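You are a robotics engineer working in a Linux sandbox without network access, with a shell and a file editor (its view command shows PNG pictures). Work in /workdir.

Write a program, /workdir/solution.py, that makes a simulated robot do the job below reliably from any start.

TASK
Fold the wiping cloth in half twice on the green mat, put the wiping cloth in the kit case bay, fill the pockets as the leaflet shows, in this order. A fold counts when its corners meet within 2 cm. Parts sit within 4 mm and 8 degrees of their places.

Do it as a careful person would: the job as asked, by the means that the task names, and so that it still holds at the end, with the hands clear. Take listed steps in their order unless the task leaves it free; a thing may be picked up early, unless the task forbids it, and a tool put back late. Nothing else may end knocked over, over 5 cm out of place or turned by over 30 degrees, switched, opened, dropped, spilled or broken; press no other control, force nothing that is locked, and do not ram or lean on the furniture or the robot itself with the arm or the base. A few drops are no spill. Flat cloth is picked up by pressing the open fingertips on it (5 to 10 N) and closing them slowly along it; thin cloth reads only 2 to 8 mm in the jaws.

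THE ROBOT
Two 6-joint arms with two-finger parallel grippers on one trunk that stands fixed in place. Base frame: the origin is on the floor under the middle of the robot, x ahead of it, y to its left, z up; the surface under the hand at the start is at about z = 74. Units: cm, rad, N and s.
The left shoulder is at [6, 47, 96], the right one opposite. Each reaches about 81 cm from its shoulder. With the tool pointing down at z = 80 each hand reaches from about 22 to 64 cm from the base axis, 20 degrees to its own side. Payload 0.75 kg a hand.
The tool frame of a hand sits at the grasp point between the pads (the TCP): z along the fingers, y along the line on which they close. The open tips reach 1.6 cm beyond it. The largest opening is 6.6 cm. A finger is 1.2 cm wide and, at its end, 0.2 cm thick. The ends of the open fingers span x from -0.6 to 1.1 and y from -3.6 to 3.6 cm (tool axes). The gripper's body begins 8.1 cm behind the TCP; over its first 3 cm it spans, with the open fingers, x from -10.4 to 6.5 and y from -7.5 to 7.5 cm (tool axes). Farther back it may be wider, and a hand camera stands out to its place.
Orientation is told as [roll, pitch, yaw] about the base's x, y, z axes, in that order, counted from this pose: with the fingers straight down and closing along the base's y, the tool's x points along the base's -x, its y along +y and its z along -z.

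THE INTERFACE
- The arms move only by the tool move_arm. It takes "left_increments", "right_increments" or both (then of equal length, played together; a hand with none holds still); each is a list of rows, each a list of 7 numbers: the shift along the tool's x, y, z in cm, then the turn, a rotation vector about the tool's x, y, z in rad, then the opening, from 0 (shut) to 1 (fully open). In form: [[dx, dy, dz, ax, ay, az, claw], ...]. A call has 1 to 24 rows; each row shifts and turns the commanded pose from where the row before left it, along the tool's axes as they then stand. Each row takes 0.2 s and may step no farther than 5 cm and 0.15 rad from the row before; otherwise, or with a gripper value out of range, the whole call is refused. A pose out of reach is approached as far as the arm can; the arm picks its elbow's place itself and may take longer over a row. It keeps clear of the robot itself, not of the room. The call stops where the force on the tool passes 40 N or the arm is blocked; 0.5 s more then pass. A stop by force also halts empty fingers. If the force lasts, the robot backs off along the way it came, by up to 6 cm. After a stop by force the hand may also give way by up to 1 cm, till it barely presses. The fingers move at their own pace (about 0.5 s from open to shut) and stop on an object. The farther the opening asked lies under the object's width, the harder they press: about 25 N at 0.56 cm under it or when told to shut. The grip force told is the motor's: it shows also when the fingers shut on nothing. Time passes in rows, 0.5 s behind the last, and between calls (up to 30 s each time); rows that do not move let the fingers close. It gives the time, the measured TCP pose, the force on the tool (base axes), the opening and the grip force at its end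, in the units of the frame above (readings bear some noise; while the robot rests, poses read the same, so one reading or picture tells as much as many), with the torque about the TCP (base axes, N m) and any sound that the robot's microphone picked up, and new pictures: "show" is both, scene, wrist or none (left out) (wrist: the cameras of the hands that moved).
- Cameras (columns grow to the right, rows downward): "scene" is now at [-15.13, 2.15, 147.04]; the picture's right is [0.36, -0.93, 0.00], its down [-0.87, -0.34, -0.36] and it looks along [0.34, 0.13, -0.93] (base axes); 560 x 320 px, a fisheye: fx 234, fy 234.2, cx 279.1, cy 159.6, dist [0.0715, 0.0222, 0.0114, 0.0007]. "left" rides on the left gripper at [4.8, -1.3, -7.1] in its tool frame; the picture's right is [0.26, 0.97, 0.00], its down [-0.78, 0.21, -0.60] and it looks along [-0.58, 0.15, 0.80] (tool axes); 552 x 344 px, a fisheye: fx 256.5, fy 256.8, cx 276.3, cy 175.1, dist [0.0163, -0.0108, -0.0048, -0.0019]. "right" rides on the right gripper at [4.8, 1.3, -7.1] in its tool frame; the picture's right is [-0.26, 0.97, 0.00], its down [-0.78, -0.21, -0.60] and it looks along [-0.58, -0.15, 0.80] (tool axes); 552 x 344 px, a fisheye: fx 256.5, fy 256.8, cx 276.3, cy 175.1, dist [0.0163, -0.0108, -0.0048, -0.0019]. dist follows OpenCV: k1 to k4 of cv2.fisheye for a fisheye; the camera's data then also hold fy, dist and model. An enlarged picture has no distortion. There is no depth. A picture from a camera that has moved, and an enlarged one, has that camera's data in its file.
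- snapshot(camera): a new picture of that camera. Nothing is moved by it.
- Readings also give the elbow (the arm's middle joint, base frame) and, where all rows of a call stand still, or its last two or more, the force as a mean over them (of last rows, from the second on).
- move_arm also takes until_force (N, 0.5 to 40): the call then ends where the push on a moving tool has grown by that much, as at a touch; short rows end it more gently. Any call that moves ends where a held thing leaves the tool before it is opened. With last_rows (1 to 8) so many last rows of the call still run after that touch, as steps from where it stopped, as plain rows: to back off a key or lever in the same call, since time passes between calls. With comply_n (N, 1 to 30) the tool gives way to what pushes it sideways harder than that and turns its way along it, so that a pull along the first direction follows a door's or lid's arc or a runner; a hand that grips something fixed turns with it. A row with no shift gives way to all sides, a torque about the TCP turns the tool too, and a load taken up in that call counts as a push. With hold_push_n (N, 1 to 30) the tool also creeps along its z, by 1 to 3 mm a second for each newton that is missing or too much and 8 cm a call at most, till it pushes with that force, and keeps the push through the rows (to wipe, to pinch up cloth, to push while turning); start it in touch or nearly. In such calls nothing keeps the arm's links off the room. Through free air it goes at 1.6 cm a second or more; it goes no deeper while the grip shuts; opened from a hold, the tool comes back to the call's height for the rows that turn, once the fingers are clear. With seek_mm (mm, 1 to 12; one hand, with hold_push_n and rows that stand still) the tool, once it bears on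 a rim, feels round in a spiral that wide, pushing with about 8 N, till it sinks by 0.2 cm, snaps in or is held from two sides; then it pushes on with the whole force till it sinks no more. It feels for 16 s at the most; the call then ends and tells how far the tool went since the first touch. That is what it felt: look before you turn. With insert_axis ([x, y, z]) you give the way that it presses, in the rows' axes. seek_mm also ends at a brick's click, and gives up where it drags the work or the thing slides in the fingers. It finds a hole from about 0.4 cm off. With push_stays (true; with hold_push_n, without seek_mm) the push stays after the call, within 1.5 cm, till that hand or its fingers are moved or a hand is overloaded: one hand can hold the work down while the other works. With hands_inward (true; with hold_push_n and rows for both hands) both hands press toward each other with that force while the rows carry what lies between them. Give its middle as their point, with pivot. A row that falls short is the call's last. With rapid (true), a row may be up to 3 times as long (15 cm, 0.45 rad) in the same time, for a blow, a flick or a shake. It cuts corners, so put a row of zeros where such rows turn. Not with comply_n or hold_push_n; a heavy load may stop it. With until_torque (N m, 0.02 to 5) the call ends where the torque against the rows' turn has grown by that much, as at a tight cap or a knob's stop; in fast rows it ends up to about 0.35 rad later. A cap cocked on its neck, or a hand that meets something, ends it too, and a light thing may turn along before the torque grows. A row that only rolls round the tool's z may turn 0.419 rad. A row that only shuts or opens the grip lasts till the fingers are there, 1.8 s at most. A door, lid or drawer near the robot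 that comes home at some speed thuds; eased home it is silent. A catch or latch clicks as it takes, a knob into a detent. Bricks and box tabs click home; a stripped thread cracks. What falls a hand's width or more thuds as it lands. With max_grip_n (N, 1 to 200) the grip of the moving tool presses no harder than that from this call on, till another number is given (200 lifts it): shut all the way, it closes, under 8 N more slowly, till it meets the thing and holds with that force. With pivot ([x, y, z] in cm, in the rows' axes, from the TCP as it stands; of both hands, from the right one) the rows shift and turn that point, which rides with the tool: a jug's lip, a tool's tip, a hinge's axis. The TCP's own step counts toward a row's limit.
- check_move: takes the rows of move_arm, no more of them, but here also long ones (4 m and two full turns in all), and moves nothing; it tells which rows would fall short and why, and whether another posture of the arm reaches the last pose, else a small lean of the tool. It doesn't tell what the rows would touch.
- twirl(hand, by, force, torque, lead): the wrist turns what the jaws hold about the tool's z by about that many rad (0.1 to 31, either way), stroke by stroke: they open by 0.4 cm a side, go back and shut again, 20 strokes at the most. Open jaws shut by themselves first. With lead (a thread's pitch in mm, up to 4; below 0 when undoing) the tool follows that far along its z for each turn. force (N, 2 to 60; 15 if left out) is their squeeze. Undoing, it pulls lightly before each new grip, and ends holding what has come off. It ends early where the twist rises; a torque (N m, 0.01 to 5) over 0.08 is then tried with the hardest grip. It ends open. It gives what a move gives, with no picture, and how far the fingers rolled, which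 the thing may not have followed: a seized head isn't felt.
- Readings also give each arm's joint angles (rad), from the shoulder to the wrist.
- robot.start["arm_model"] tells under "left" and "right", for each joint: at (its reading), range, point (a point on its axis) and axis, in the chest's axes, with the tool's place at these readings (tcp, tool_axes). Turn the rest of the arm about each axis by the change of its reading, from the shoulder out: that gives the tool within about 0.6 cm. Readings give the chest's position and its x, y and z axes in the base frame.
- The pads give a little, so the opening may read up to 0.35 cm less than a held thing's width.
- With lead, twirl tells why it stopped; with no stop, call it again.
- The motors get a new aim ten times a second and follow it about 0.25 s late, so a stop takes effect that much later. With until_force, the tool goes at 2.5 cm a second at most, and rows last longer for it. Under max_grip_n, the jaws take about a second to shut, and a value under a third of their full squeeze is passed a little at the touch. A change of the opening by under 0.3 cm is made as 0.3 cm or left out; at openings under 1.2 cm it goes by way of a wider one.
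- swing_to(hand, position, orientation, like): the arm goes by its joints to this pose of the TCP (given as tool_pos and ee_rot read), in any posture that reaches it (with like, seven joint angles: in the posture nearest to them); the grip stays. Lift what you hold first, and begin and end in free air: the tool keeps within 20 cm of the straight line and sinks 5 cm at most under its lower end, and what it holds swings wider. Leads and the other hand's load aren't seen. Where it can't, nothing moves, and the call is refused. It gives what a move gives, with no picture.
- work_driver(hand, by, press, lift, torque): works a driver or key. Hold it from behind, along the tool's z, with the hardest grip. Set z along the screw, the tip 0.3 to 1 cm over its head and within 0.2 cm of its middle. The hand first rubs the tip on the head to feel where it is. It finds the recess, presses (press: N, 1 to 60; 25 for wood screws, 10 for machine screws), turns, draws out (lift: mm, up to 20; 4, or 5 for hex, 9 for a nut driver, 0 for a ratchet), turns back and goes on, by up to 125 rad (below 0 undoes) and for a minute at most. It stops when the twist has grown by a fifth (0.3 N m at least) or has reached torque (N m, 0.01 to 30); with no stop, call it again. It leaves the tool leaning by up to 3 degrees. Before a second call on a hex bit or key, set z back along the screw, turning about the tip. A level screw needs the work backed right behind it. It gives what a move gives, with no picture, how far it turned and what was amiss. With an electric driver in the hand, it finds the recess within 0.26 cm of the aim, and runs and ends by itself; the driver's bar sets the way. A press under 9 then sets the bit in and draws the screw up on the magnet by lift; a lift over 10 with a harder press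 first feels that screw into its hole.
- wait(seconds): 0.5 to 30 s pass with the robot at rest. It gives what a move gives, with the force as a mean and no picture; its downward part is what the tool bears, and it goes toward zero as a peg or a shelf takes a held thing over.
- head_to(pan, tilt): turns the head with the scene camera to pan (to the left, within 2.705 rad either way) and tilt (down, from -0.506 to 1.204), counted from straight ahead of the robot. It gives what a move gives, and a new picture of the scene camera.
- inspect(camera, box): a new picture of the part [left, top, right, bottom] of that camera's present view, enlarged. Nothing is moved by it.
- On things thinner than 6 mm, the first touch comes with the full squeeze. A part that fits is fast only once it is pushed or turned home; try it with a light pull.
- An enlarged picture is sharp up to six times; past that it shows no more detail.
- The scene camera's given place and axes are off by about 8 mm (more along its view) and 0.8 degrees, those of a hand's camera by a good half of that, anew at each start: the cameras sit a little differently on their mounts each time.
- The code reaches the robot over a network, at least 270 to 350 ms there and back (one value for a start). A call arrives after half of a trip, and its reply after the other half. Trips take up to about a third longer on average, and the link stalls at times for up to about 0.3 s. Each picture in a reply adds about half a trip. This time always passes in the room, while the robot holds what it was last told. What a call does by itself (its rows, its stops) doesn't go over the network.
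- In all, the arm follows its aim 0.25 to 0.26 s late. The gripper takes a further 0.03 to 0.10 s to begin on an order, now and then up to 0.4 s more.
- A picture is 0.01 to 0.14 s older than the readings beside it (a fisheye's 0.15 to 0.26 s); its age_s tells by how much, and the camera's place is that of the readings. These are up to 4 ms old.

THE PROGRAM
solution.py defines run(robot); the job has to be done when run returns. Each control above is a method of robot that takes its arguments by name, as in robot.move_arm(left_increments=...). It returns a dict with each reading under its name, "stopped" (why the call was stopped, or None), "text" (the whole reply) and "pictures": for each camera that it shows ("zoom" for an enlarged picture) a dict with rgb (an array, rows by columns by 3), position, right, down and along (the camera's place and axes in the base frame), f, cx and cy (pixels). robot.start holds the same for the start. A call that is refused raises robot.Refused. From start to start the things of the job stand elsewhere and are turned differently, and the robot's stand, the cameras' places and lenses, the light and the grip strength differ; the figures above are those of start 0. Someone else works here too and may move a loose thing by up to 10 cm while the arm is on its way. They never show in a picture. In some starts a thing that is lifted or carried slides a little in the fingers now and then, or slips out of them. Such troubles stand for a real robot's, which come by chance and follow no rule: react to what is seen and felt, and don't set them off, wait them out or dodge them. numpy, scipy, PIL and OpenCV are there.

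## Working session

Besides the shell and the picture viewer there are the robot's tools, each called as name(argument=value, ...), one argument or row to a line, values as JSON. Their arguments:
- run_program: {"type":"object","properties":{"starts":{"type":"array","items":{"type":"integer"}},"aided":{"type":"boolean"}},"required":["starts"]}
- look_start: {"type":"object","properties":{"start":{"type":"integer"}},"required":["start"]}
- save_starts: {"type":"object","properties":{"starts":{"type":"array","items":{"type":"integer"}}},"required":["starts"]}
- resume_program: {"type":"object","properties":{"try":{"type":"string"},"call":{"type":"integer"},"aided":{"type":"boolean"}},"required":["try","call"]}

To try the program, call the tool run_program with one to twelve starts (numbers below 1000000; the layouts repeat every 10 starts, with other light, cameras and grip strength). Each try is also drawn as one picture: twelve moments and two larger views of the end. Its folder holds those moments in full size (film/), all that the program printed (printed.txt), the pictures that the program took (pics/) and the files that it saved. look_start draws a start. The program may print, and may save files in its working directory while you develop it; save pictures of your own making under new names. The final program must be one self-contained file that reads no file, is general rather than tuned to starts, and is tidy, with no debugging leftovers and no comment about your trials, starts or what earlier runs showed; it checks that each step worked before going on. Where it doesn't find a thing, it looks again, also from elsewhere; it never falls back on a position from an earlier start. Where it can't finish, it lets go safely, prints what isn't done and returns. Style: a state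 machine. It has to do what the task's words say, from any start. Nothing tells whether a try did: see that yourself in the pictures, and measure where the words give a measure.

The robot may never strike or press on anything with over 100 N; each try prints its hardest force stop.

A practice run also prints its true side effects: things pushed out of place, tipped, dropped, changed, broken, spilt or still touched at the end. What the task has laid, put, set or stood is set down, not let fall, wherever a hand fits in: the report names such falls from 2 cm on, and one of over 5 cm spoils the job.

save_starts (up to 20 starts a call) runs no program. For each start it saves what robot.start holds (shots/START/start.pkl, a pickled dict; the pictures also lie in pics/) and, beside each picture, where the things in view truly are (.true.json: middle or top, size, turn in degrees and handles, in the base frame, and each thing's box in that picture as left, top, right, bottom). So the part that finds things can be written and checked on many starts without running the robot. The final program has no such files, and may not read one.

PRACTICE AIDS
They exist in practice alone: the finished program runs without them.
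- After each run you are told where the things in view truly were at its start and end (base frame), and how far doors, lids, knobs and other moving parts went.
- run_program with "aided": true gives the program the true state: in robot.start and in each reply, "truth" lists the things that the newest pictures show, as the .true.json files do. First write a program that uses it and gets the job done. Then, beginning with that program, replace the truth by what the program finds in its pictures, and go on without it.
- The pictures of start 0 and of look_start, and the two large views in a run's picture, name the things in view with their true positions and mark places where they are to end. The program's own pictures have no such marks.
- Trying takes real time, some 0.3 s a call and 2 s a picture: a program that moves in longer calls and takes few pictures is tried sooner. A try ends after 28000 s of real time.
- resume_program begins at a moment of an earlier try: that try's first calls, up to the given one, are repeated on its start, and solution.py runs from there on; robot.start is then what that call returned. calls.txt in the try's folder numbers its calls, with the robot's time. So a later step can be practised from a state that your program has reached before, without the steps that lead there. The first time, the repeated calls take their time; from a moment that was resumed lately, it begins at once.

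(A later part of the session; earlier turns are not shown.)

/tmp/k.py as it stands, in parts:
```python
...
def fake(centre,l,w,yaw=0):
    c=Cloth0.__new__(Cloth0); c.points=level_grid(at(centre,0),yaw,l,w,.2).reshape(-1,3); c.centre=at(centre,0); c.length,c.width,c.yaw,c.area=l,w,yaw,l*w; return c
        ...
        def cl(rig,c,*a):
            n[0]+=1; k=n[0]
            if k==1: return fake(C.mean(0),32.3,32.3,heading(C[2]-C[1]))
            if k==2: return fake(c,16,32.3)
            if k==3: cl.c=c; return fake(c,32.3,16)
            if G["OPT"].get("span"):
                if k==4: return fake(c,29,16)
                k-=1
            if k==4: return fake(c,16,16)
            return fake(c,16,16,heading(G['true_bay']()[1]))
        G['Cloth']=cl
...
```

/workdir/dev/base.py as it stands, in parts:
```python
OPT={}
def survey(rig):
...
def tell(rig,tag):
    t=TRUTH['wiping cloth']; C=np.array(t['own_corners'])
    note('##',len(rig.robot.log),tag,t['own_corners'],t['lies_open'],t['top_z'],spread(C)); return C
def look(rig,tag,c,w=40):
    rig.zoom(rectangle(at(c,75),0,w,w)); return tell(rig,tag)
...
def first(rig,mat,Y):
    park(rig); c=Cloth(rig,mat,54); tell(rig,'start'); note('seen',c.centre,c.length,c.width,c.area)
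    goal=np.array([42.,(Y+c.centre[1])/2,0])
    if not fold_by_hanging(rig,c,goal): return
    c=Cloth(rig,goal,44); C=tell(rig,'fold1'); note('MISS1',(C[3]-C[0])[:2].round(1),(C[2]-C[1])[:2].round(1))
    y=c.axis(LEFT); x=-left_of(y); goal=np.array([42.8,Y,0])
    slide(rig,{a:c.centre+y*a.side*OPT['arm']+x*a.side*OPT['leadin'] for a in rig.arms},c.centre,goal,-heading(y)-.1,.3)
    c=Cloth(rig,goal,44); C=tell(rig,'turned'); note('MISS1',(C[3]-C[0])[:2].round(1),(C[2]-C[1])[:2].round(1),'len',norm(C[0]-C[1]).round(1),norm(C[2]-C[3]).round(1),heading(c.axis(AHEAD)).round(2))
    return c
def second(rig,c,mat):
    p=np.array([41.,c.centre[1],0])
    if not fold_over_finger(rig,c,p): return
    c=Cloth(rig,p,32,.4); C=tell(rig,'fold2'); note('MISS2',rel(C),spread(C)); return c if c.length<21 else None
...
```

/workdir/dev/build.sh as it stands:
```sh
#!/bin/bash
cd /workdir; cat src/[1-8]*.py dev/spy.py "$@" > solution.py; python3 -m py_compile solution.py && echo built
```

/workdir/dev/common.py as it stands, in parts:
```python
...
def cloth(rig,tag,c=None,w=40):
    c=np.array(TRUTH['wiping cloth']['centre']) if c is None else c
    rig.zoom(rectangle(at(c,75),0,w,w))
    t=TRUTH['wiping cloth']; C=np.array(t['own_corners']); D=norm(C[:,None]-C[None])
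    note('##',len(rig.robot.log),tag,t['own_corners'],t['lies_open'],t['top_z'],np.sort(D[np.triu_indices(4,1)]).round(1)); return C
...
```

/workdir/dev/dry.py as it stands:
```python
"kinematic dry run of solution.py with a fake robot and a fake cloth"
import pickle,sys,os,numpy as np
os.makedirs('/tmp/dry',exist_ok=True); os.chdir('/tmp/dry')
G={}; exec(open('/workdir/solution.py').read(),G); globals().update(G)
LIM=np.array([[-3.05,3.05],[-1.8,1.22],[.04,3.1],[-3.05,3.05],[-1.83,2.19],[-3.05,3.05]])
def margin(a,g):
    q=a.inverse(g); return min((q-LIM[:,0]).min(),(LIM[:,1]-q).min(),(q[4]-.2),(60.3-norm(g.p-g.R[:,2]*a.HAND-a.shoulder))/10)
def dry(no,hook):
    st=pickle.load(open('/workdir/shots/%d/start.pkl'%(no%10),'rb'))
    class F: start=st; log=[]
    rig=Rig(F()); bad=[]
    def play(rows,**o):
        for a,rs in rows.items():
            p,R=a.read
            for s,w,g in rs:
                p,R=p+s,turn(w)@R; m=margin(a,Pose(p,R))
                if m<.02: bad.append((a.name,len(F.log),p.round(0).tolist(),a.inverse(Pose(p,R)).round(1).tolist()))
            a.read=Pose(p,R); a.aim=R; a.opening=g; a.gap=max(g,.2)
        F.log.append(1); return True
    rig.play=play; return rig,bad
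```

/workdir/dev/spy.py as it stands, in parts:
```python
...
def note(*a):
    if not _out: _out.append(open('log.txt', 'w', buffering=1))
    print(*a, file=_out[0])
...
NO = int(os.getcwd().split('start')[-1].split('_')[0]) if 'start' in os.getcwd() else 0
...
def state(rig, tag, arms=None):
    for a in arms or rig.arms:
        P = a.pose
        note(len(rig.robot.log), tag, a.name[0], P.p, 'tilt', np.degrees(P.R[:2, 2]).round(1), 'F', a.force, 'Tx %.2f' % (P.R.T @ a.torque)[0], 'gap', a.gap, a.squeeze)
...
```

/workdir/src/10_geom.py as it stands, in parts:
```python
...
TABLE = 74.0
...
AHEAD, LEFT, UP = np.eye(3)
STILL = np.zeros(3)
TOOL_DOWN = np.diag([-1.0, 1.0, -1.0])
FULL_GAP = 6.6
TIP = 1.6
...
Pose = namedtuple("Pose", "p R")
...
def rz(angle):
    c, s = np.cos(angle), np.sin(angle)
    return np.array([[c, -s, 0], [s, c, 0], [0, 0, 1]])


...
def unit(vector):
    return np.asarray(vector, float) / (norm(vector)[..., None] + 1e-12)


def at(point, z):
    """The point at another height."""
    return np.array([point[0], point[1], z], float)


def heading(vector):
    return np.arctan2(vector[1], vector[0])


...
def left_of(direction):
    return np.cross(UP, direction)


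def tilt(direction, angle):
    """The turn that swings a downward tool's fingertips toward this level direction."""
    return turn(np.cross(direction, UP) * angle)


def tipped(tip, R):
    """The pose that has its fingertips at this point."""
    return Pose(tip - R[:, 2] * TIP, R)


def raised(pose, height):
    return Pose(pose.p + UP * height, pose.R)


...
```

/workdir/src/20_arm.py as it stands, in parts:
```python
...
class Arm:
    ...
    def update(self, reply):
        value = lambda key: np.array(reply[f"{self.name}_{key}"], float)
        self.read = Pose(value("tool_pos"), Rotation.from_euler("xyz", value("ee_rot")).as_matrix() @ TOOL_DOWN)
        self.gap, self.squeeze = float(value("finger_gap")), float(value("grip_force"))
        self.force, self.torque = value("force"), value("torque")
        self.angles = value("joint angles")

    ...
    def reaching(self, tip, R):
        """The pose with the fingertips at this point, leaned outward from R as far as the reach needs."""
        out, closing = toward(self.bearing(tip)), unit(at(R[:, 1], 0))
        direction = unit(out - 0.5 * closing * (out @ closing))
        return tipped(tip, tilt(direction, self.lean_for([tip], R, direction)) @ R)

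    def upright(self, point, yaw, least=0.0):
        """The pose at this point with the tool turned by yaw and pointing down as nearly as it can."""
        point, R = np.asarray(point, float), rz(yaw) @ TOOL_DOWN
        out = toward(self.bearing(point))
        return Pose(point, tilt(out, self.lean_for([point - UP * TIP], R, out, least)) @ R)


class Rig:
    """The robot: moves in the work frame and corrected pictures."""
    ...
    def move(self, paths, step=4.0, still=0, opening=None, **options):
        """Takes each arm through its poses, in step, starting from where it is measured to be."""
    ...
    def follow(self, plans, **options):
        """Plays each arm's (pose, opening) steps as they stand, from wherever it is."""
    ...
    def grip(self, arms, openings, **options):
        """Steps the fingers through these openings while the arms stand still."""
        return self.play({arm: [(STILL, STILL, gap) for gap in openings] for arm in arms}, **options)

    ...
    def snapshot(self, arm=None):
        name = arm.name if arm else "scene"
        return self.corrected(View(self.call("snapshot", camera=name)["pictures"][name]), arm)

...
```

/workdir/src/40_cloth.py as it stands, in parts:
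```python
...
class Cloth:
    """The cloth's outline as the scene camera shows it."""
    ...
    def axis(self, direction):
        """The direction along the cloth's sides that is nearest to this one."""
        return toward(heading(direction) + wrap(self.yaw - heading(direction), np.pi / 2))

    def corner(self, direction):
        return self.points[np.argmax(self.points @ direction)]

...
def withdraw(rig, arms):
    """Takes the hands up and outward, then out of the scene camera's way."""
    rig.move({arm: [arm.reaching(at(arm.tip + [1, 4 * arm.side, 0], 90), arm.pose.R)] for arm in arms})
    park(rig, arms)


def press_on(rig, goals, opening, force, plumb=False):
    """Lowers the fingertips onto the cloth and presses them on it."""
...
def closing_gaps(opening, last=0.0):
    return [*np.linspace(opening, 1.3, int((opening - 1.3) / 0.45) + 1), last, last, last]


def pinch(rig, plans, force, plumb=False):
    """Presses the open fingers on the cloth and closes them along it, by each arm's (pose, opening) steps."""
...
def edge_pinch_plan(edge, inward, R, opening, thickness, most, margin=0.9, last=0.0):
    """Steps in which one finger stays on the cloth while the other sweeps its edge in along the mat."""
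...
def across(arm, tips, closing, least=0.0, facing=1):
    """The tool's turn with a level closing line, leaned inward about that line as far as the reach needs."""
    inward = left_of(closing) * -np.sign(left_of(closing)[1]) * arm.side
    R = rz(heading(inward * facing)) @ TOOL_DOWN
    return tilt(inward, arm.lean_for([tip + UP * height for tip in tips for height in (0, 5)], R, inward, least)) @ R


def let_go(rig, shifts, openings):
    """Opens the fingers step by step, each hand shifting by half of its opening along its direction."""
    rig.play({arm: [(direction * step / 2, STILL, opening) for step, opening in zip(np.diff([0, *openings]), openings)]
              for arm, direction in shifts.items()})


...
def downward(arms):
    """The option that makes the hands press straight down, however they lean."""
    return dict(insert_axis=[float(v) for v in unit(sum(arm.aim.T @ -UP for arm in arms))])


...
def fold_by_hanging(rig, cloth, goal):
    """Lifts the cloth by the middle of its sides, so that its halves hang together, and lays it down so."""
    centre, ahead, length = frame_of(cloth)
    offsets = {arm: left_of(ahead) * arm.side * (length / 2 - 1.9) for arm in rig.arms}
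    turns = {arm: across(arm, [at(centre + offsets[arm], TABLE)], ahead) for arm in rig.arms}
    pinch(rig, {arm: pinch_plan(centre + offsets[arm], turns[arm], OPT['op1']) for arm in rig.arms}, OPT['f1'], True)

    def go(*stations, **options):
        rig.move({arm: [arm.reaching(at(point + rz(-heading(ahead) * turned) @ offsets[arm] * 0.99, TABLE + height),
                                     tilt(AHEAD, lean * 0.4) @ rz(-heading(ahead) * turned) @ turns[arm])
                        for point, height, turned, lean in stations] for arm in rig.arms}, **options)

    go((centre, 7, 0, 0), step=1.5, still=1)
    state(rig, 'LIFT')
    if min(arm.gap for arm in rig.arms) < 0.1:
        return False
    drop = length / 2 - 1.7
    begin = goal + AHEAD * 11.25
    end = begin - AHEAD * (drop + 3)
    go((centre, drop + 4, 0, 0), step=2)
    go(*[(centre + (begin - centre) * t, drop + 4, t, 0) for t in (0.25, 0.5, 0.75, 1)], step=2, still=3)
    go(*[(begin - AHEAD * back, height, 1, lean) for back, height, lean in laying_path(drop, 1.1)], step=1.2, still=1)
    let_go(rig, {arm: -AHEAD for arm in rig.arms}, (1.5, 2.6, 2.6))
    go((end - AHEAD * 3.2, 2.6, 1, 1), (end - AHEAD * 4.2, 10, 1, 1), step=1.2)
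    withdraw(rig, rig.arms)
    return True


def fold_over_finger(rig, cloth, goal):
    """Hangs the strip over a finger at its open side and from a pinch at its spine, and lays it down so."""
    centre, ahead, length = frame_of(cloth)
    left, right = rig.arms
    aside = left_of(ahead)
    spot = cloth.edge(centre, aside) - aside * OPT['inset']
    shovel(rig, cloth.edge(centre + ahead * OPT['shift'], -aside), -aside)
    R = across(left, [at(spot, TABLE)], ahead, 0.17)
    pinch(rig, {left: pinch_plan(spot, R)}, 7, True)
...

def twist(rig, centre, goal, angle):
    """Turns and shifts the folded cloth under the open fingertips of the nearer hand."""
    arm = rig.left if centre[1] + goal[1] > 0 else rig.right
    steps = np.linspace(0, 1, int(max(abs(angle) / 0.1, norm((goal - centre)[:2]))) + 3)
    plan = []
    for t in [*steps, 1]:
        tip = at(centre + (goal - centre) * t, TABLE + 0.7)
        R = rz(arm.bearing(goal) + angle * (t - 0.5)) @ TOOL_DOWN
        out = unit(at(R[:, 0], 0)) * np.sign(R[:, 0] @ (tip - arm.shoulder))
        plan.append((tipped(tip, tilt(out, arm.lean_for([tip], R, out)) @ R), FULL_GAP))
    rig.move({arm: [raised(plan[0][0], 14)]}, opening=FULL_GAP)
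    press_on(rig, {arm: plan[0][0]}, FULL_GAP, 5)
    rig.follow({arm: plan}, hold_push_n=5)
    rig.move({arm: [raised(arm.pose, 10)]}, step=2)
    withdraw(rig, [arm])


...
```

```bash
cd /workdir; cp src/40_cloth.py dev/old_cloth_035.py; python3 - <<'E'
s=open('src/40_cloth.py').read()
a=s.index('def fold_over_finger'); b=s.index('def twist')
new='''def flat_hand(tip, inward, roll, gap, most=1.05):
    """The pose that lies as flat as the table lets it, with the lower fingertip (or the shut tips) at this point."""
    body = np.array([[x, y, -8.1 - TIP] for x in (-10.4, 6.5) for y in (-7.5, 7.5)])
    for lean in np.arange(most, 0, -0.02):
        R = tilt(inward, lean) @ rz(heading(left_of(inward)) + roll) @ TOOL_DOWN
        middle = tip + R[:, 1] * np.sign(R[2, 1]) * gap / 2
        if (middle + body @ R.T)[:, 2].min() > TABLE + 0.9:
            return tipped(middle, R)


def raise_arch(rig, edge, inward):
    """Pushes the cloth's edge in with one finger of the left hand, so that all layers arch up between its fingers."""
    R = tilt(inward, OPT['hover']) @ across(rig.left, [at(edge, TABLE)], inward, 0.68)
    plan = []
    for t in [*np.linspace(0, 1, 9), 1]:
        gap = FULL_GAP + (OPT['gap'] - FULL_GAP) * t
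        depth = -1.0 + (OPT['push'] + 1.0) * t + gap / 2
        plan.append((tipped(at(edge + inward * depth, TABLE + 0.3 + gap / 2 * OPT['hover']), R), gap))
    rig.move({rig.left: [raised(plan[0][0], 12)]}, opening=FULL_GAP)
    push = press_on(rig, {rig.left: plan[0][0]}, FULL_GAP, 6, True)
    state(rig, 'pressed', [rig.left])
    rig.follow({rig.left: plan}, **push)
    return at(rig.left.tip, 0)


def grip_arch(rig, mouth, inward):
    """Slips a finger of the right hand into the arch and shuts on its crown."""
    arm, opening = rig.right, OPT['op3']
    pose = lambda depth, height, gap=opening: flat_hand(at(mouth + inward * depth, TABLE + height), inward, 0.08, gap)
    rig.move({arm: [arm.upright([40, -30, 98], 1.6), arm.upright([44, -22, 95], 2.9, 0.2), pose(-4, 9)]}, opening=opening)
    for height, step in ((2.4, 2.0), (1.3, 0.5), (0.5, 0.4)):
        rig.move({arm: [Pose(pose(-1.5, 0.2).p + UP * (height - 0.2), pose(-1.5, 0.2).R)]}, step, still=1)
    down = dict(hold_push_n=3, **downward([arm]))
    rig.grip([arm], [opening] * 5, **down)
    look(rig, 'arch', mouth, 20); rig.snapshot(arm)
    rig.follow({arm: [(pose(depth, 0.2), opening) for depth in [*np.linspace(-1.5, OPT['under'], 9), OPT['under']]]}, **down)
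    look(rig, 'under', mouth, 20); rig.snapshot(arm)
    rig.follow({arm: [(pose(OPT['under'], 0.2 + 1.3 * (1 - gap / opening), gap), gap) for gap in closing_gaps(opening)]})
    look(rig, 'shut', mouth, 20); state(rig, 'SHUT', [arm])


def fold_by_turning(rig, cloth, nearest):
    """Turns the strip's far half over like a page. Its open side is on the right."""
    left, right = rig.arms
    ahead = cloth.axis(AHEAD)
    aside = left_of(ahead)
    far, spine = cloth.corner(ahead - aside), cloth.corner(ahead + aside)
    width = (spine - far) @ aside
    crown = raise_arch(rig, cloth.edge(far + aside * OPT['inset'], ahead), -ahead)
    grip_arch(rig, cloth.edge(crown - ahead * 2, -aside) + ahead * 2, LEFT)
    flap = (OPT['push'] + OPT['gap']) / 2
    rig.move({left: [Pose(left.pose.p + UP * 4 + aside * 2, left.pose.R), Pose(left.pose.p + UP * 9 + aside * 16 - ahead * 0, left.pose.R)]}, step=2)
    rig.move({right: [Pose(right.pose.p + ahead * OPT['push'] / 2, right.pose.R)]}, step=0.7, still=1)
    C = look(rig, 'held', far + aside * 6, 26); rig.snapshot(right); note('FLAP', (C[[0, 3]] - right.tip) @ rz(heading(ahead)), 'for', flap, 'gap', right.gap)
    edge = cloth.edge(far + aside * (width - OPT['spine']), ahead)
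    R = across(left, [at(edge, TABLE)], ahead, 0.2)
    pinch(rig, {left: edge_pinch_plan(edge, -ahead, R, 4.4, 0.25, 0.1)}, 7, True)
    ends = {left: (OPT['hem'], width - OPT['spine'] + 0.1), right: (flap, OPT['under'] - 0.3)}
    lefts = at(left.tip, 0)
    rig.move({left: [raised(left.pose, 5)], right: [raised(right.pose, 4)]}, step=1.5, still=1)
    state(rig, 'LIFT'); C = look(rig, 'lift2', far + aside * 8, 26); note('FLAP', (C[[0, 3]] - right.tip) @ right.pose.R)
    if min(arm.gap for arm in rig.arms) < 0.1:
        return False
    near, radius = at([nearest, far[1] - ahead[1] * 16], 0), 12.7

    def go(near, ahead, *stations, **options):
        paths = {arm: [] for arm in rig.arms}
        for back, height, roll in stations:
            tips = {arm: at(near + ahead * (along + back) + left_of(ahead) * inset, TABLE + height)
                    for arm, (along, inset) in ends.items()}
            paths[left].append(left.reaching(tips[left] + UP * 0.2, across(left, [tips[left]], ahead, 0.2)))
            paths[right].append(flat_hand(tips[right], left_of(ahead), roll, 0.0, 1.15))
        rig.move(paths, **options)

    go(near, AHEAD, (radius + 6, 9, 0.8), (radius + 3, radius - 0.3, 1.3), step=1.5, still=1)
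    look(rig, 'top2', near + AHEAD * 10 + LEFT * 8, 32)
    go(near, AHEAD, (radius - 1, radius - 1, 1.7), (radius - 4, radius - 3, 2.1), step=1.5, still=1)
    seen = Cloth(rig, near + AHEAD * 6 + LEFT * 8, 30); tell(rig, 'up2')
    near, other = seen.corner(-AHEAD - LEFT), seen.corner(-AHEAD + LEFT)
    ahead = -left_of(unit(other - near))
    note('near', near, 'yaw', round(heading(ahead), 2))
    go(near, ahead, (4, 6.2, 2.75), (1.2, 3.7, 3.05), step=1.5, still=1)
    go(near, ahead, (0.3, 2.4, np.pi), step=0.7, still=1)
    go(near, ahead, (0, 1.4, np.pi), step=0.5, still=1)
    C = look(rig, 'laid2', near + AHEAD * 8 + LEFT * 8, 28); rig.snapshot(right); note('tip', right.tip - near, 'FLAP', (C[[0, 3]] - right.tip) @ right.pose.R)
    let_go(rig, {right: right.pose.R[:, 1] * np.sign(right.pose.R[2, 1])}, (1.5, 2.4, 2.4))
    held = right.pose
    rig.move({right: [Pose(held.p - left_of(ahead) * 4.5 + UP * 0.8, held.R), Pose(held.p - LEFT * 5.5 + UP * 9, held.R)]}, step=1.0)
    look(rig, 'out2', near + AHEAD * 8 + LEFT * 8, 28)
    let_go(rig, {left: STILL}, (1.5, 2.4, 2.4))
    rig.move({left: [Pose(left.pose.p - ahead * 1.5 + UP * 3.5, left.pose.R), Pose(left.pose.p - ahead * 2.2 + UP * 10, left.pose.R)]}, step=1.2)
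    withdraw(rig, rig.arms)
    return True


'''
s=s[:a]+new+s[b:]
s=s.replace("turns = {arm: across(arm, [at(centre + offsets[arm], TABLE)], ahead) for arm in rig.arms}","turns = {arm: tilt(-ahead, OPT['bias']) @ across(arm, [at(centre + offsets[arm], TABLE)], ahead) for arm in rig.arms}")
open('src/40_cloth.py','w').write(s)
s=open('dev/base.py').read()
s=s.replace("goal=np.array([42.8,Y,0])","goal=np.array([OPT['X'],Y,0])").replace("-heading(y)-.1,.3)","-heading(y)-OPT['over'],.3)")
s=s.replace("if not fold_over_finger(rig,c,p): return","p[0]=39\n    if not fold_by_turning(rig,c,30.5): return")
open('dev/base.py','w').write(s)
E
cat > dev/f1.py <<'E'
def main(robot):
    rig=Rig(robot); mat=survey(rig); v=NO//10%100%12; Y=[9.7,5,5,5,5,5,5,7.5,5,5][NO%10]
    F=dict(push=[2.0,2.8,3.6][v%3],gap=[4.0,5.2][v//3%2],hover=[.06,.11][v//6],bias=[.02,.05][v%2])
    T=dict(pin=5,under=2.8,saw=0,ramp=1.05,down=3)
    OPT.update(F,**T,spin=1,arm=12,leadin=2,inset=4.8,op3=5.5,spine=1.8,hem=3.2,f1=7,op1=4.4,X=40,over=.05); note('VAR',F)
    c=first(rig,mat,Y); c=c and second(rig,c,mat)
E
dev/build.sh dev/base.py dev/f1.py; python3 dev/k.py 0 2>&1 | head -40; grep -h "turned\|MISS1" runs/035_*/log.txt | cut -c1-150 | head -36 | awk 'NR%3!=1'
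```

```text
built
0 ('right', 31, [50.0, -8.0, 89.0], [0.5, 0.6, 1.4, 0.9, 0.8, 3.1])
0 ('right', 36, [52.0, 4.0, 78.0], [0.6, 1.2, 0.8, 1.1, 0.8, 3.0])
0 ('right', 46, [53.0, 3.0, 78.0], [0.6, 1.2, 0.7, 1.0, 0.9, -3.1])
1 1  695, in fold_by_turning File "<string>", line 659, in raise_arch File "<string>", line 568, in across File "<string>", line 224, in lean_for Trouble: the left hand cannot reach [56. 2. 74.]
2 2  695, in fold_by_turning File "<string>", line 659, in raise_arch File "<string>", line 568, in across File "<string>", line 224, in lean_for Trouble: the left hand cannot reach [56. 2. 74.]
3 3  695, in fold_by_turning File "<string>", line 659, in raise_arch File "<string>", line 568, in across File "<string>", line 224, in lean_for Trouble: the left hand cannot reach [56. 2. 74.]
4 4  695, in fold_by_turning File "<string>", line 659, in raise_arch File "<string>", line 568, in across File "<string>", line 224, in lean_for Trouble: the left hand cannot reach [56. 2. 74.]
5 5  695, in fold_by_turning File "<string>", line 659, in raise_arch File "<string>", line 568, in across File "<string>", line 224, in lean_for Trouble: the left hand cannot reach [56. 2. 74.]
6 6  695, in fold_by_turning File "<string>", line 659, in raise_arch File "<string>", line 568, in across File "<string>", line 224, in lean_for Trouble: the left hand cannot reach [56. 2. 74.]
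7 7  695, in fold_by_turning File "<string>", line 659, in raise_arch File "<string>", line 568, in across File "<string>", line 224, in lean_for Trouble: the left hand cannot reach [56. 4. 74.]
8 8  695, in fold_by_turning File "<string>", line 659, in raise_arch File "<string>", line 568, in across File "<string>", line 224, in lean_for Trouble: the left hand cannot reach [56. 2. 74.]
9 9  695, in fold_by_turning File "<string>", line 659, in raise_arch File "<string>", line 568, in across File "<string>", line 224, in lean_for Trouble: the left hand cannot reach [56. 2. 74.]
## 49 turned [[59.5, -0.6, 74.1], [28.2, -1.6, 74.1], [27.5, -2.2, 74.2], [58.7, -0.9, 74.2]] 0.52 75.6 pairs [ 0.9  0.9 31.3 31.2] diag [32.  30.5] x
MISS1 [-0.8 -0.3] [-0.7 -0.6] len 31.3 31.2 0.02
## 49 turned [[59.8, -3.1, 74.1], [28.2, -3.9, 74.1], [27.5, -4.2, 74.3], [59.0, -3.4, 74.2]] 0.53 75.6 pairs [ 0.9  0.8 31.6 31.5] diag [32.3 30.8] x
MISS1 [-0.8 -0.3] [-0.7 -0.3] len 31.6 31.5 0.0
## 49 turned [[60.0, -0.9, 74.1], [28.6, -2.3, 74.1], [27.7, -2.6, 74.2], [59.1, -1.2, 74.3]] 0.51 75.6 pairs [ 1.   1.  31.4 31.4] diag [32.3 30.5] x
MISS1 [-0.9 -0.3] [-0.9 -0.3] len 31.4 31.4 0.04
## 49 turned [[59.1, 5.1, 74.1], [27.3, 5.7, 74.1], [26.7, 5.3, 74.2], [58.4, 5.0, 74.3]] 0.51 75.6 pairs [ 0.7  0.7 31.8 31.7] diag [32.4 31.1] xy 32
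MISS1 [-0.7 -0.1] [-0.6 -0.4] len 31.8 31.7 -0.03
## 49 turned [[58.8, -1.2, 74.1], [27.2, -1.2, 74.1], [26.5, -1.3, 74.2], [57.9, -1.5, 74.2]] 0.53 75.6 pairs [ 1.   0.7 31.6 31.4] diag [32.3 30.7] x
MISS1 [-0.9 -0.3] [-0.7 -0.1] len 31.6 31.4 -0.03
## 49 turned [[58.7, -1.2, 74.1], [27.3, 0.7, 74.1], [26.8, -0.1, 74.3], [58.1, -1.4, 74.2]] 0.52 75.6 pairs [ 0.6  1.  31.5 31.3] diag [31.9 30.9] xy
MISS1 [-0.6 -0.2] [-0.5 -0.8] len 31.5 31.3 -0.06
## 49 turned [[59.8, 3.6, 74.1], [28.4, 3.1, 74.1], [27.6, 2.8, 74.2], [58.9, 3.3, 74.3]] 0.51 75.6 pairs [ 1.   0.9 31.4 31.3] diag [32.2 30.5] xy 32
MISS1 [-0.9 -0.3] [-0.8 -0.3] len 31.4 31.3 0.01
## 49 turned [[59.8, -1.4, 74.1], [28.3, -2.1, 74.1], [27.5, -2.2, 74.1], [58.8, -1.6, 74.3]] 0.51 75.7 pairs [ 1.   0.8 31.5 31.3] diag [32.3 30.5] x
MISS1 [-1.  -0.2] [-0.8 -0.1] len 31.5 31.3 0.02
## 49 turned [[58.9, -3.2, 74.1], [27.0, -2.3, 74.1], [26.4, -2.7, 74.3], [58.3, -3.4, 74.2]] 0.52 75.6 pairs [ 0.6  0.7 31.9 31.9] diag [32.5 31.3] x
MISS1 [-0.6 -0.2] [-0.6 -0.4] len 31.9 31.9 -0.03
## 49 turned [[59.5, -1.1, 74.1], [27.7, -1.3, 74.1], [26.8, -1.6, 74.1], [58.6, -1.4, 74.3]] 0.53 75.6 pairs [ 1.   0.9 31.8 31.8] diag [32.7 30.9] x
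MISS1 [-0.9 -0.3] [-0.9 -0.3] len 31.8 31.8 0.0
```

```bash
cd /workdir; python3 - <<'E'
s=open('src/40_cloth.py').read()
a=s.index('def grip_arch'); b=s.index('def twist')
new='''def grip_arch(rig, mouth, inward):
    """Slips a finger of the right hand into the arch and shuts on its crown."""
    arm, opening = rig.right, OPT['op3']
    pose = lambda depth, height, gap=opening: flat_hand(at(mouth + inward * depth, TABLE + height), inward, 0.0, gap)
    rig.move({arm: [tipped(at(mouth - inward * 10, 90), tilt(inward, 0.75) @ TOOL_DOWN), pose(-3, 8)]}, opening=opening)
    for height, step in ((2.2, 2.0), (1.1, 0.5), (0.3, 0.4)):
        rig.move({arm: [raised(pose(-1.5, 0.2), height)]}, step, still=1)
    down = dict(hold_push_n=3, **downward([arm]))
    rig.grip([arm], [opening] * 5, **down)
    look(rig, 'arch', mouth, 20); rig.snapshot(arm)
    rig.follow({arm: [(pose(depth, 0.2), opening) for depth in [*np.linspace(-1.5, OPT['under'], 9), OPT['under']]]}, **down)
    look(rig, 'under', mouth, 20); rig.snapshot(arm)
    rig.follow({arm: [(pose(OPT['under'], 0.2 + 1.3 * (1 - gap / opening), gap), gap) for gap in closing_gaps(opening)]})
    look(rig, 'shut', mouth, 20); state(rig, 'SHUT', [arm])


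def fold_by_turning(rig, cloth, farthest):
    """Turns the strip's near half over like a page. Its open side is on the right."""
    left, right = rig.arms
    ahead = cloth.axis(AHEAD)
    aside = left_of(ahead)
    near, spine = cloth.corner(-ahead - aside), cloth.corner(aside - ahead)
    width = (spine - near) @ aside
    crown = raise_arch(rig, cloth.edge(near + aside * OPT['inset'], -ahead), ahead)
    grip_arch(rig, cloth.edge(crown, -aside), aside)
    flap = (OPT['push'] + OPT['gap']) / 2
    rig.move({left: [Pose(left.pose.p + UP * 4 + aside * 2, left.pose.R), Pose(left.pose.p + UP * 9 + aside * 14, left.pose.R)]}, step=2)
    rig.move({right: [Pose(right.pose.p - ahead * OPT['push'] / 2, right.pose.R)]}, step=0.7, still=1)
    C = look(rig, 'held', near + aside * 6, 26); rig.snapshot(right); note('FLAP', (C[[1, 2]] - right.tip) @ rz(heading(ahead)), 'for', flap, 'gap', right.gap)
    edge = cloth.edge(near + aside * (width - OPT['spine']), -ahead)
    R = across(left, [at(edge, TABLE)], ahead, 0.3)
    pinch(rig, {left: edge_pinch_plan(edge, ahead, R, 4.6, 0.15, 0.1)}, 7, True)
    ends = {left: (OPT['hem'], width - OPT['spine'] + 0.1), right: (flap, OPT['under'] - 0.3)}
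    rig.move({left: [raised(left.pose, 5)], right: [raised(right.pose, 4)]}, step=1.5, still=1)
    state(rig, 'LIFT'); C = look(rig, 'lift2', near + aside * 8, 26); note('FLAP', (C[[1, 2]] - right.tip) @ right.pose.R)
    if min(arm.gap for arm in rig.arms) < 0.1:
        return False
    far, radius = near + ahead * (farthest - near[0]), 12.7

    def go(*stations, **options):
        paths = {arm: [] for arm in rig.arms}
        for back, height, roll in stations:
            tips = {arm: at(far - ahead * (along + back) + aside * inset, TABLE + height) for arm, (along, inset) in ends.items()}
            paths[left].append(left.reaching(tips[left] + UP * 0.2, R))
            paths[right].append(flat_hand(tips[right], aside, -roll, 0.0, 1.15))
        rig.move(paths, **options)

    go((radius + 6, 9, 0.8), (radius + 3, radius - 0.3, 1.3), step=1.5, still=2)
    seen = Cloth(rig, far - ahead * 4 + aside * 4, 30); C = tell(rig, 'top2')
    seen.points = seen.points[(seen.points - far) @ ahead > -5]
    far = seen.corner(ahead - aside)
    note('far', far, C[0], C[3])
    go((radius - 1, radius - 1, 1.7), (radius - 4, radius - 3, 2.1), (4, 6.2, 2.7), (1.2, 3.7, 3.0), step=1.5, still=1)
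    go((0.3, 2.4, 3.1), step=0.7, still=1)
    go((0, 1.4, 3.1), step=0.5, still=1)
    C = look(rig, 'laid2', far - ahead * 8 + aside * 8, 28); rig.snapshot(right); note('tip', right.tip - far, 'FLAP', (C[[1, 2]] - right.tip) @ right.pose.R)
    let_go(rig, {right: right.pose.R[:, 1] * np.sign(right.pose.R[2, 1])}, (1.5, 2.4, 2.4))
    held = right.pose
    rig.move({right: [Pose(held.p - aside * 4.5 + UP * 0.8, held.R), Pose(held.p - aside * 7 + UP * 9, held.R)]}, step=1.0)
    look(rig, 'out2', far - ahead * 8 + aside * 8, 28)
    let_go(rig, {left: STILL}, (1.5, 2.4, 2.4))
    rig.move({left: [Pose(left.pose.p + ahead * 1.5 + UP * 3.5, left.pose.R), Pose(left.pose.p + ahead * 2.2 + UP * 10, left.pose.R)],
              right: [right.pose, right.upright([42, -25, 96], 1.9)]}, step=1.2)
    withdraw(rig, rig.arms)
    return True


'''
s=s[:a]+new+s[b:]
open('src/40_cloth.py','w').write(s)
s=open('dev/base.py').read()
s=s.replace("p[0]=39\n    if not fold_by_turning(rig,c,30.5): return","p[0]=43\n    if not fold_by_turning(rig,c,50.5): return")
open('dev/base.py','w').write(s)
s=open('dev/f1.py').read()
s=s.replace("X=40,over=.05","X=42.8,over=.1").replace("push=[2.0,2.8,3.6]","push=[2.4,3.2,4.0]").replace("hover=[.06,.11]","hover=[.03,.08]")
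open('dev/f1.py','w').write(s)
s=open('dev/k.py').read()
s=s.replace("if k==4: return fake(c,16,16)\n","if k==4: return fake(c,12,12)\n            if k==5: return fake(c,16,16)\n")
open('dev/k.py','w').write(s)
E
dev/build.sh dev/base.py dev/f1.py; python3 dev/k.py 0 2>&1 | head -40
```

```text
built
0 ('right', 31, [31.0, -4.0, 87.0], [0.9, 0.4, 2.1, 2.0, 0.5, -3.1])
0 ('right', 47, [29.0, 3.0, 85.0], [0.9, 0.6, 1.9, 2.2, 0.7, 3.0])
1 ('right', 21, [31.0, 8.0, 86.0], [1.2, 1.1, 0.4, -0.0, 1.6, 0.8])
1 ('right', 31, [31.0, -9.0, 87.0], [0.8, 0.3, 2.3, 2.0, 0.6, -3.0])
1 ('right', 47, [30.0, -2.0, 85.0], [0.8, 0.5, 2.1, 2.1, 0.8, -3.1])
2 ('right', 21, [31.0, 8.0, 86.0], [1.2, 1.1, 0.4, 0.0, 1.6, 0.8])
2 ('right', 31, [31.0, -9.0, 87.0], [0.8, 0.3, 2.3, 2.0, 0.6, -3.0])
2 ('right', 47, [30.0, -2.0, 85.0], [0.8, 0.5, 2.1, 2.1, 0.8, -3.1])
3 ('right', 21, [31.0, 8.0, 86.0], [1.2, 1.1, 0.4, 0.0, 1.6, 0.8])
3 ('right', 31, [31.0, -9.0, 87.0], [0.8, 0.3, 2.3, 2.0, 0.6, -3.0])
3 ('right', 47, [30.0, -2.0, 85.0], [0.8, 0.5, 2.1, 2.1, 0.8, -3.1])
4 ('right', 21, [31.0, 8.0, 86.0], [1.2, 1.1, 0.4, -0.0, 1.6, 0.8])
4 ('right', 31, [31.0, -9.0, 87.0], [0.8, 0.3, 2.3, 2.0, 0.6, -3.0])
4 ('right', 47, [30.0, -2.0, 85.0], [0.8, 0.5, 2.1, 2.1, 0.8, -3.1])
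5 ('right', 21, [31.0, 8.0, 86.0], [1.2, 1.1, 0.4, -0.0, 1.6, 0.8])
5 ('right', 31, [31.0, -9.0, 87.0], [0.8, 0.3, 2.3, 2.0, 0.6, -3.0])
5 ('right', 47, [30.0, -2.0, 85.0], [0.8, 0.5, 2.1, 2.1, 0.8, -3.1])
6 ('right', 21, [31.0, 8.0, 86.0], [1.2, 1.1, 0.4, -0.0, 1.6, 0.8])
6 ('right', 31, [31.0, -9.0, 87.0], [0.8, 0.3, 2.3, 2.0, 0.6, -3.0])
6 ('right', 47, [30.0, -2.0, 85.0], [0.8, 0.5, 2.1, 2.1, 0.8, -3.1])
7 ('right', 31, [31.0, -6.0, 87.0], [0.8, 0.3, 2.2, 2.0, 0.6, 3.1])
7 ('right', 47, [30.0, 1.0, 85.0], [0.9, 0.6, 2.0, 2.1, 0.7, -3.1])
8 ('right', 21, [31.0, 8.0, 86.0], [1.2, 1.1, 0.4, 0.0, 1.6, 0.8])
8 ('right', 31, [31.0, -9.0, 87.0], [0.8, 0.3, 2.3, 2.0, 0.6, -3.0])
8 ('right', 47, [30.0, -2.0, 85.0], [0.8, 0.5, 2.1, 2.1, 0.8, -3.1])
9 ('right', 21, [31.0, 8.0, 86.0], [1.2, 1.1, 0.4, 0.0, 1.6, 0.8])
9 ('right', 31, [31.0, -9.0, 87.0], [0.8, 0.3, 2.3, 2.0, 0.6, -3.0])
9 ('right', 47, [30.0, -2.0, 85.0], [0.8, 0.5, 2.1, 2.1, 0.8, -3.1])
```

```bash
cd /workdir; sed -i 's/R = tilt(inward, lean) @ rz(heading(left_of(inward)) + roll) @ TOOL_DOWN/R = tilt(inward, lean) @ rz(heading(-left_of(inward)) + roll) @ TOOL_DOWN/' src/40_cloth.py; dev/build.sh dev/base.py dev/f1.py; python3 dev/k.py 0 11 2>&1 | grep -v ", 21," | head -40
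```

```text
built
0 ('right', 54, [48.0, -7.0, 87.0], [0.5, 0.6, 1.5, 1.0, 0.8, 3.1])
110 ('right', 1, [49.0, -4.0, 82.0], [0.7, 1.2, 0.4, 0.1, 1.5, -0.9])
110 ('right', 4, [49.0, -4.0, 77.0], [0.7, 1.2, 0.5, 0.1, 1.4, -0.9])
110 ('right', 54, [47.0, -7.0, 87.0], [0.6, 0.6, 1.5, 1.1, 0.7, 3.1])
1 ('right', 54, [48.0, -12.0, 88.0], [0.5, 0.6, 1.6, 1.0, 0.8, 3.0])
111 ('right', 54, [47.0, -13.0, 88.0], [0.5, 0.5, 1.7, 1.0, 0.7, -3.1])
2 ('right', 54, [48.0, -12.0, 88.0], [0.5, 0.6, 1.6, 1.0, 0.8, 3.0])
112 ('right', 54, [47.0, -13.0, 88.0], [0.5, 0.5, 1.7, 1.0, 0.7, -3.1])
3 ('right', 54, [48.0, -12.0, 88.0], [0.5, 0.6, 1.6, 1.0, 0.8, 3.0])
113 ('right', 54, [47.0, -13.0, 88.0], [0.5, 0.5, 1.7, 1.0, 0.7, -3.1])
4 ('right', 54, [48.0, -12.0, 88.0], [0.5, 0.6, 1.6, 1.0, 0.8, 3.0])
114 ('right', 54, [47.0, -13.0, 88.0], [0.5, 0.5, 1.7, 1.0, 0.7, -3.1])
5 ('right', 54, [48.0, -12.0, 88.0], [0.5, 0.6, 1.6, 1.0, 0.8, 3.0])
115 ('right', 54, [47.0, -13.0, 88.0], [0.5, 0.5, 1.7, 1.0, 0.7, -3.1])
6 ('right', 54, [48.0, -12.0, 88.0], [0.5, 0.6, 1.6, 1.0, 0.8, 3.0])
116 ('right', 54, [47.0, -13.0, 88.0], [0.5, 0.5, 1.7, 1.0, 0.7, -3.1])
7 ('right', 54, [48.0, -9.0, 87.0], [0.5, 0.6, 1.5, 1.0, 0.8, 3.1])
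117 ('right', 54, [47.0, -9.0, 87.0], [0.5, 0.6, 1.6, 1.1, 0.8, 3.0])
8 ('right', 54, [48.0, -12.0, 88.0], [0.5, 0.6, 1.6, 1.0, 0.8, 3.0])
118 ('right', 54, [47.0, -13.0, 88.0], [0.5, 0.5, 1.7, 1.0, 0.7, -3.1])
9 ('right', 54, [48.0, -12.0, 88.0], [0.5, 0.6, 1.6, 1.0, 0.8, 3.0])
119 ('right', 54, [47.0, -13.0, 88.0], [0.5, 0.5, 1.7, 1.0, 0.7, -3.1])
```

```bash
cd /workdir; python3 - <<'E'
s=open('src/40_cloth.py').read()
s=s.replace("across(arm, [at(centre + offsets[arm], TABLE)], ahead) for arm in rig.arms}","across(arm, [at(centre + offsets[arm] + ahead, TABLE)], ahead) for arm in rig.arms}")
s=s.replace("Pose(held.p - aside * 7 + UP * 9, held.R)]}, step=1.0)","Pose(held.p - aside * 7 + UP * 9, held.R @ rz(-0.4))]}, step=1.0)")
s=s.replace("(0.3, 2.4, 3.1)","(0.3, 2.4, 3.05)").replace("(0, 1.4, 3.1)","(0, 1.4, 3.05)")
open('src/40_cloth.py','w').write(s)
E
dev/build.sh dev/base.py dev/f1.py; python3 dev/k.py 0 11 2>&1 | grep -v ", 21," | head -10
```

```text
built
0 ('right', 54, [47.0, -10.0, 89.0], [0.6, 0.5, 1.6, 0.8, 0.7, 3.1])
110 ('right', 54, [46.0, -10.0, 89.0], [0.6, 0.5, 1.7, 0.8, 0.6, 3.1])
1 ('right', 54, [47.0, -15.0, 89.0], [0.5, 0.4, 1.7, 0.8, 0.7, -3.1])
111 ('right', 54, [46.0, -15.0, 89.0], [0.5, 0.4, 1.8, 0.8, 0.6, -3.1])
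2 ('right', 54, [47.0, -15.0, 89.0], [0.5, 0.4, 1.7, 0.8, 0.7, -3.1])
112 ('right', 54, [46.0, -15.0, 89.0], [0.5, 0.4, 1.8, 0.8, 0.6, -3.1])
3 ('right', 54, [47.0, -15.0, 89.0], [0.5, 0.4, 1.7, 0.8, 0.7, -3.1])
113 ('right', 54, [46.0, -15.0, 89.0], [0.5, 0.4, 1.8, 0.8, 0.6, -3.1])
4 ('right', 54, [47.0, -15.0, 89.0], [0.5, 0.4, 1.7, 0.8, 0.7, -3.1])
114 ('right', 54, [46.0, -15.0, 89.0], [0.5, 0.4, 1.8, 0.8, 0.6, -3.1])
```

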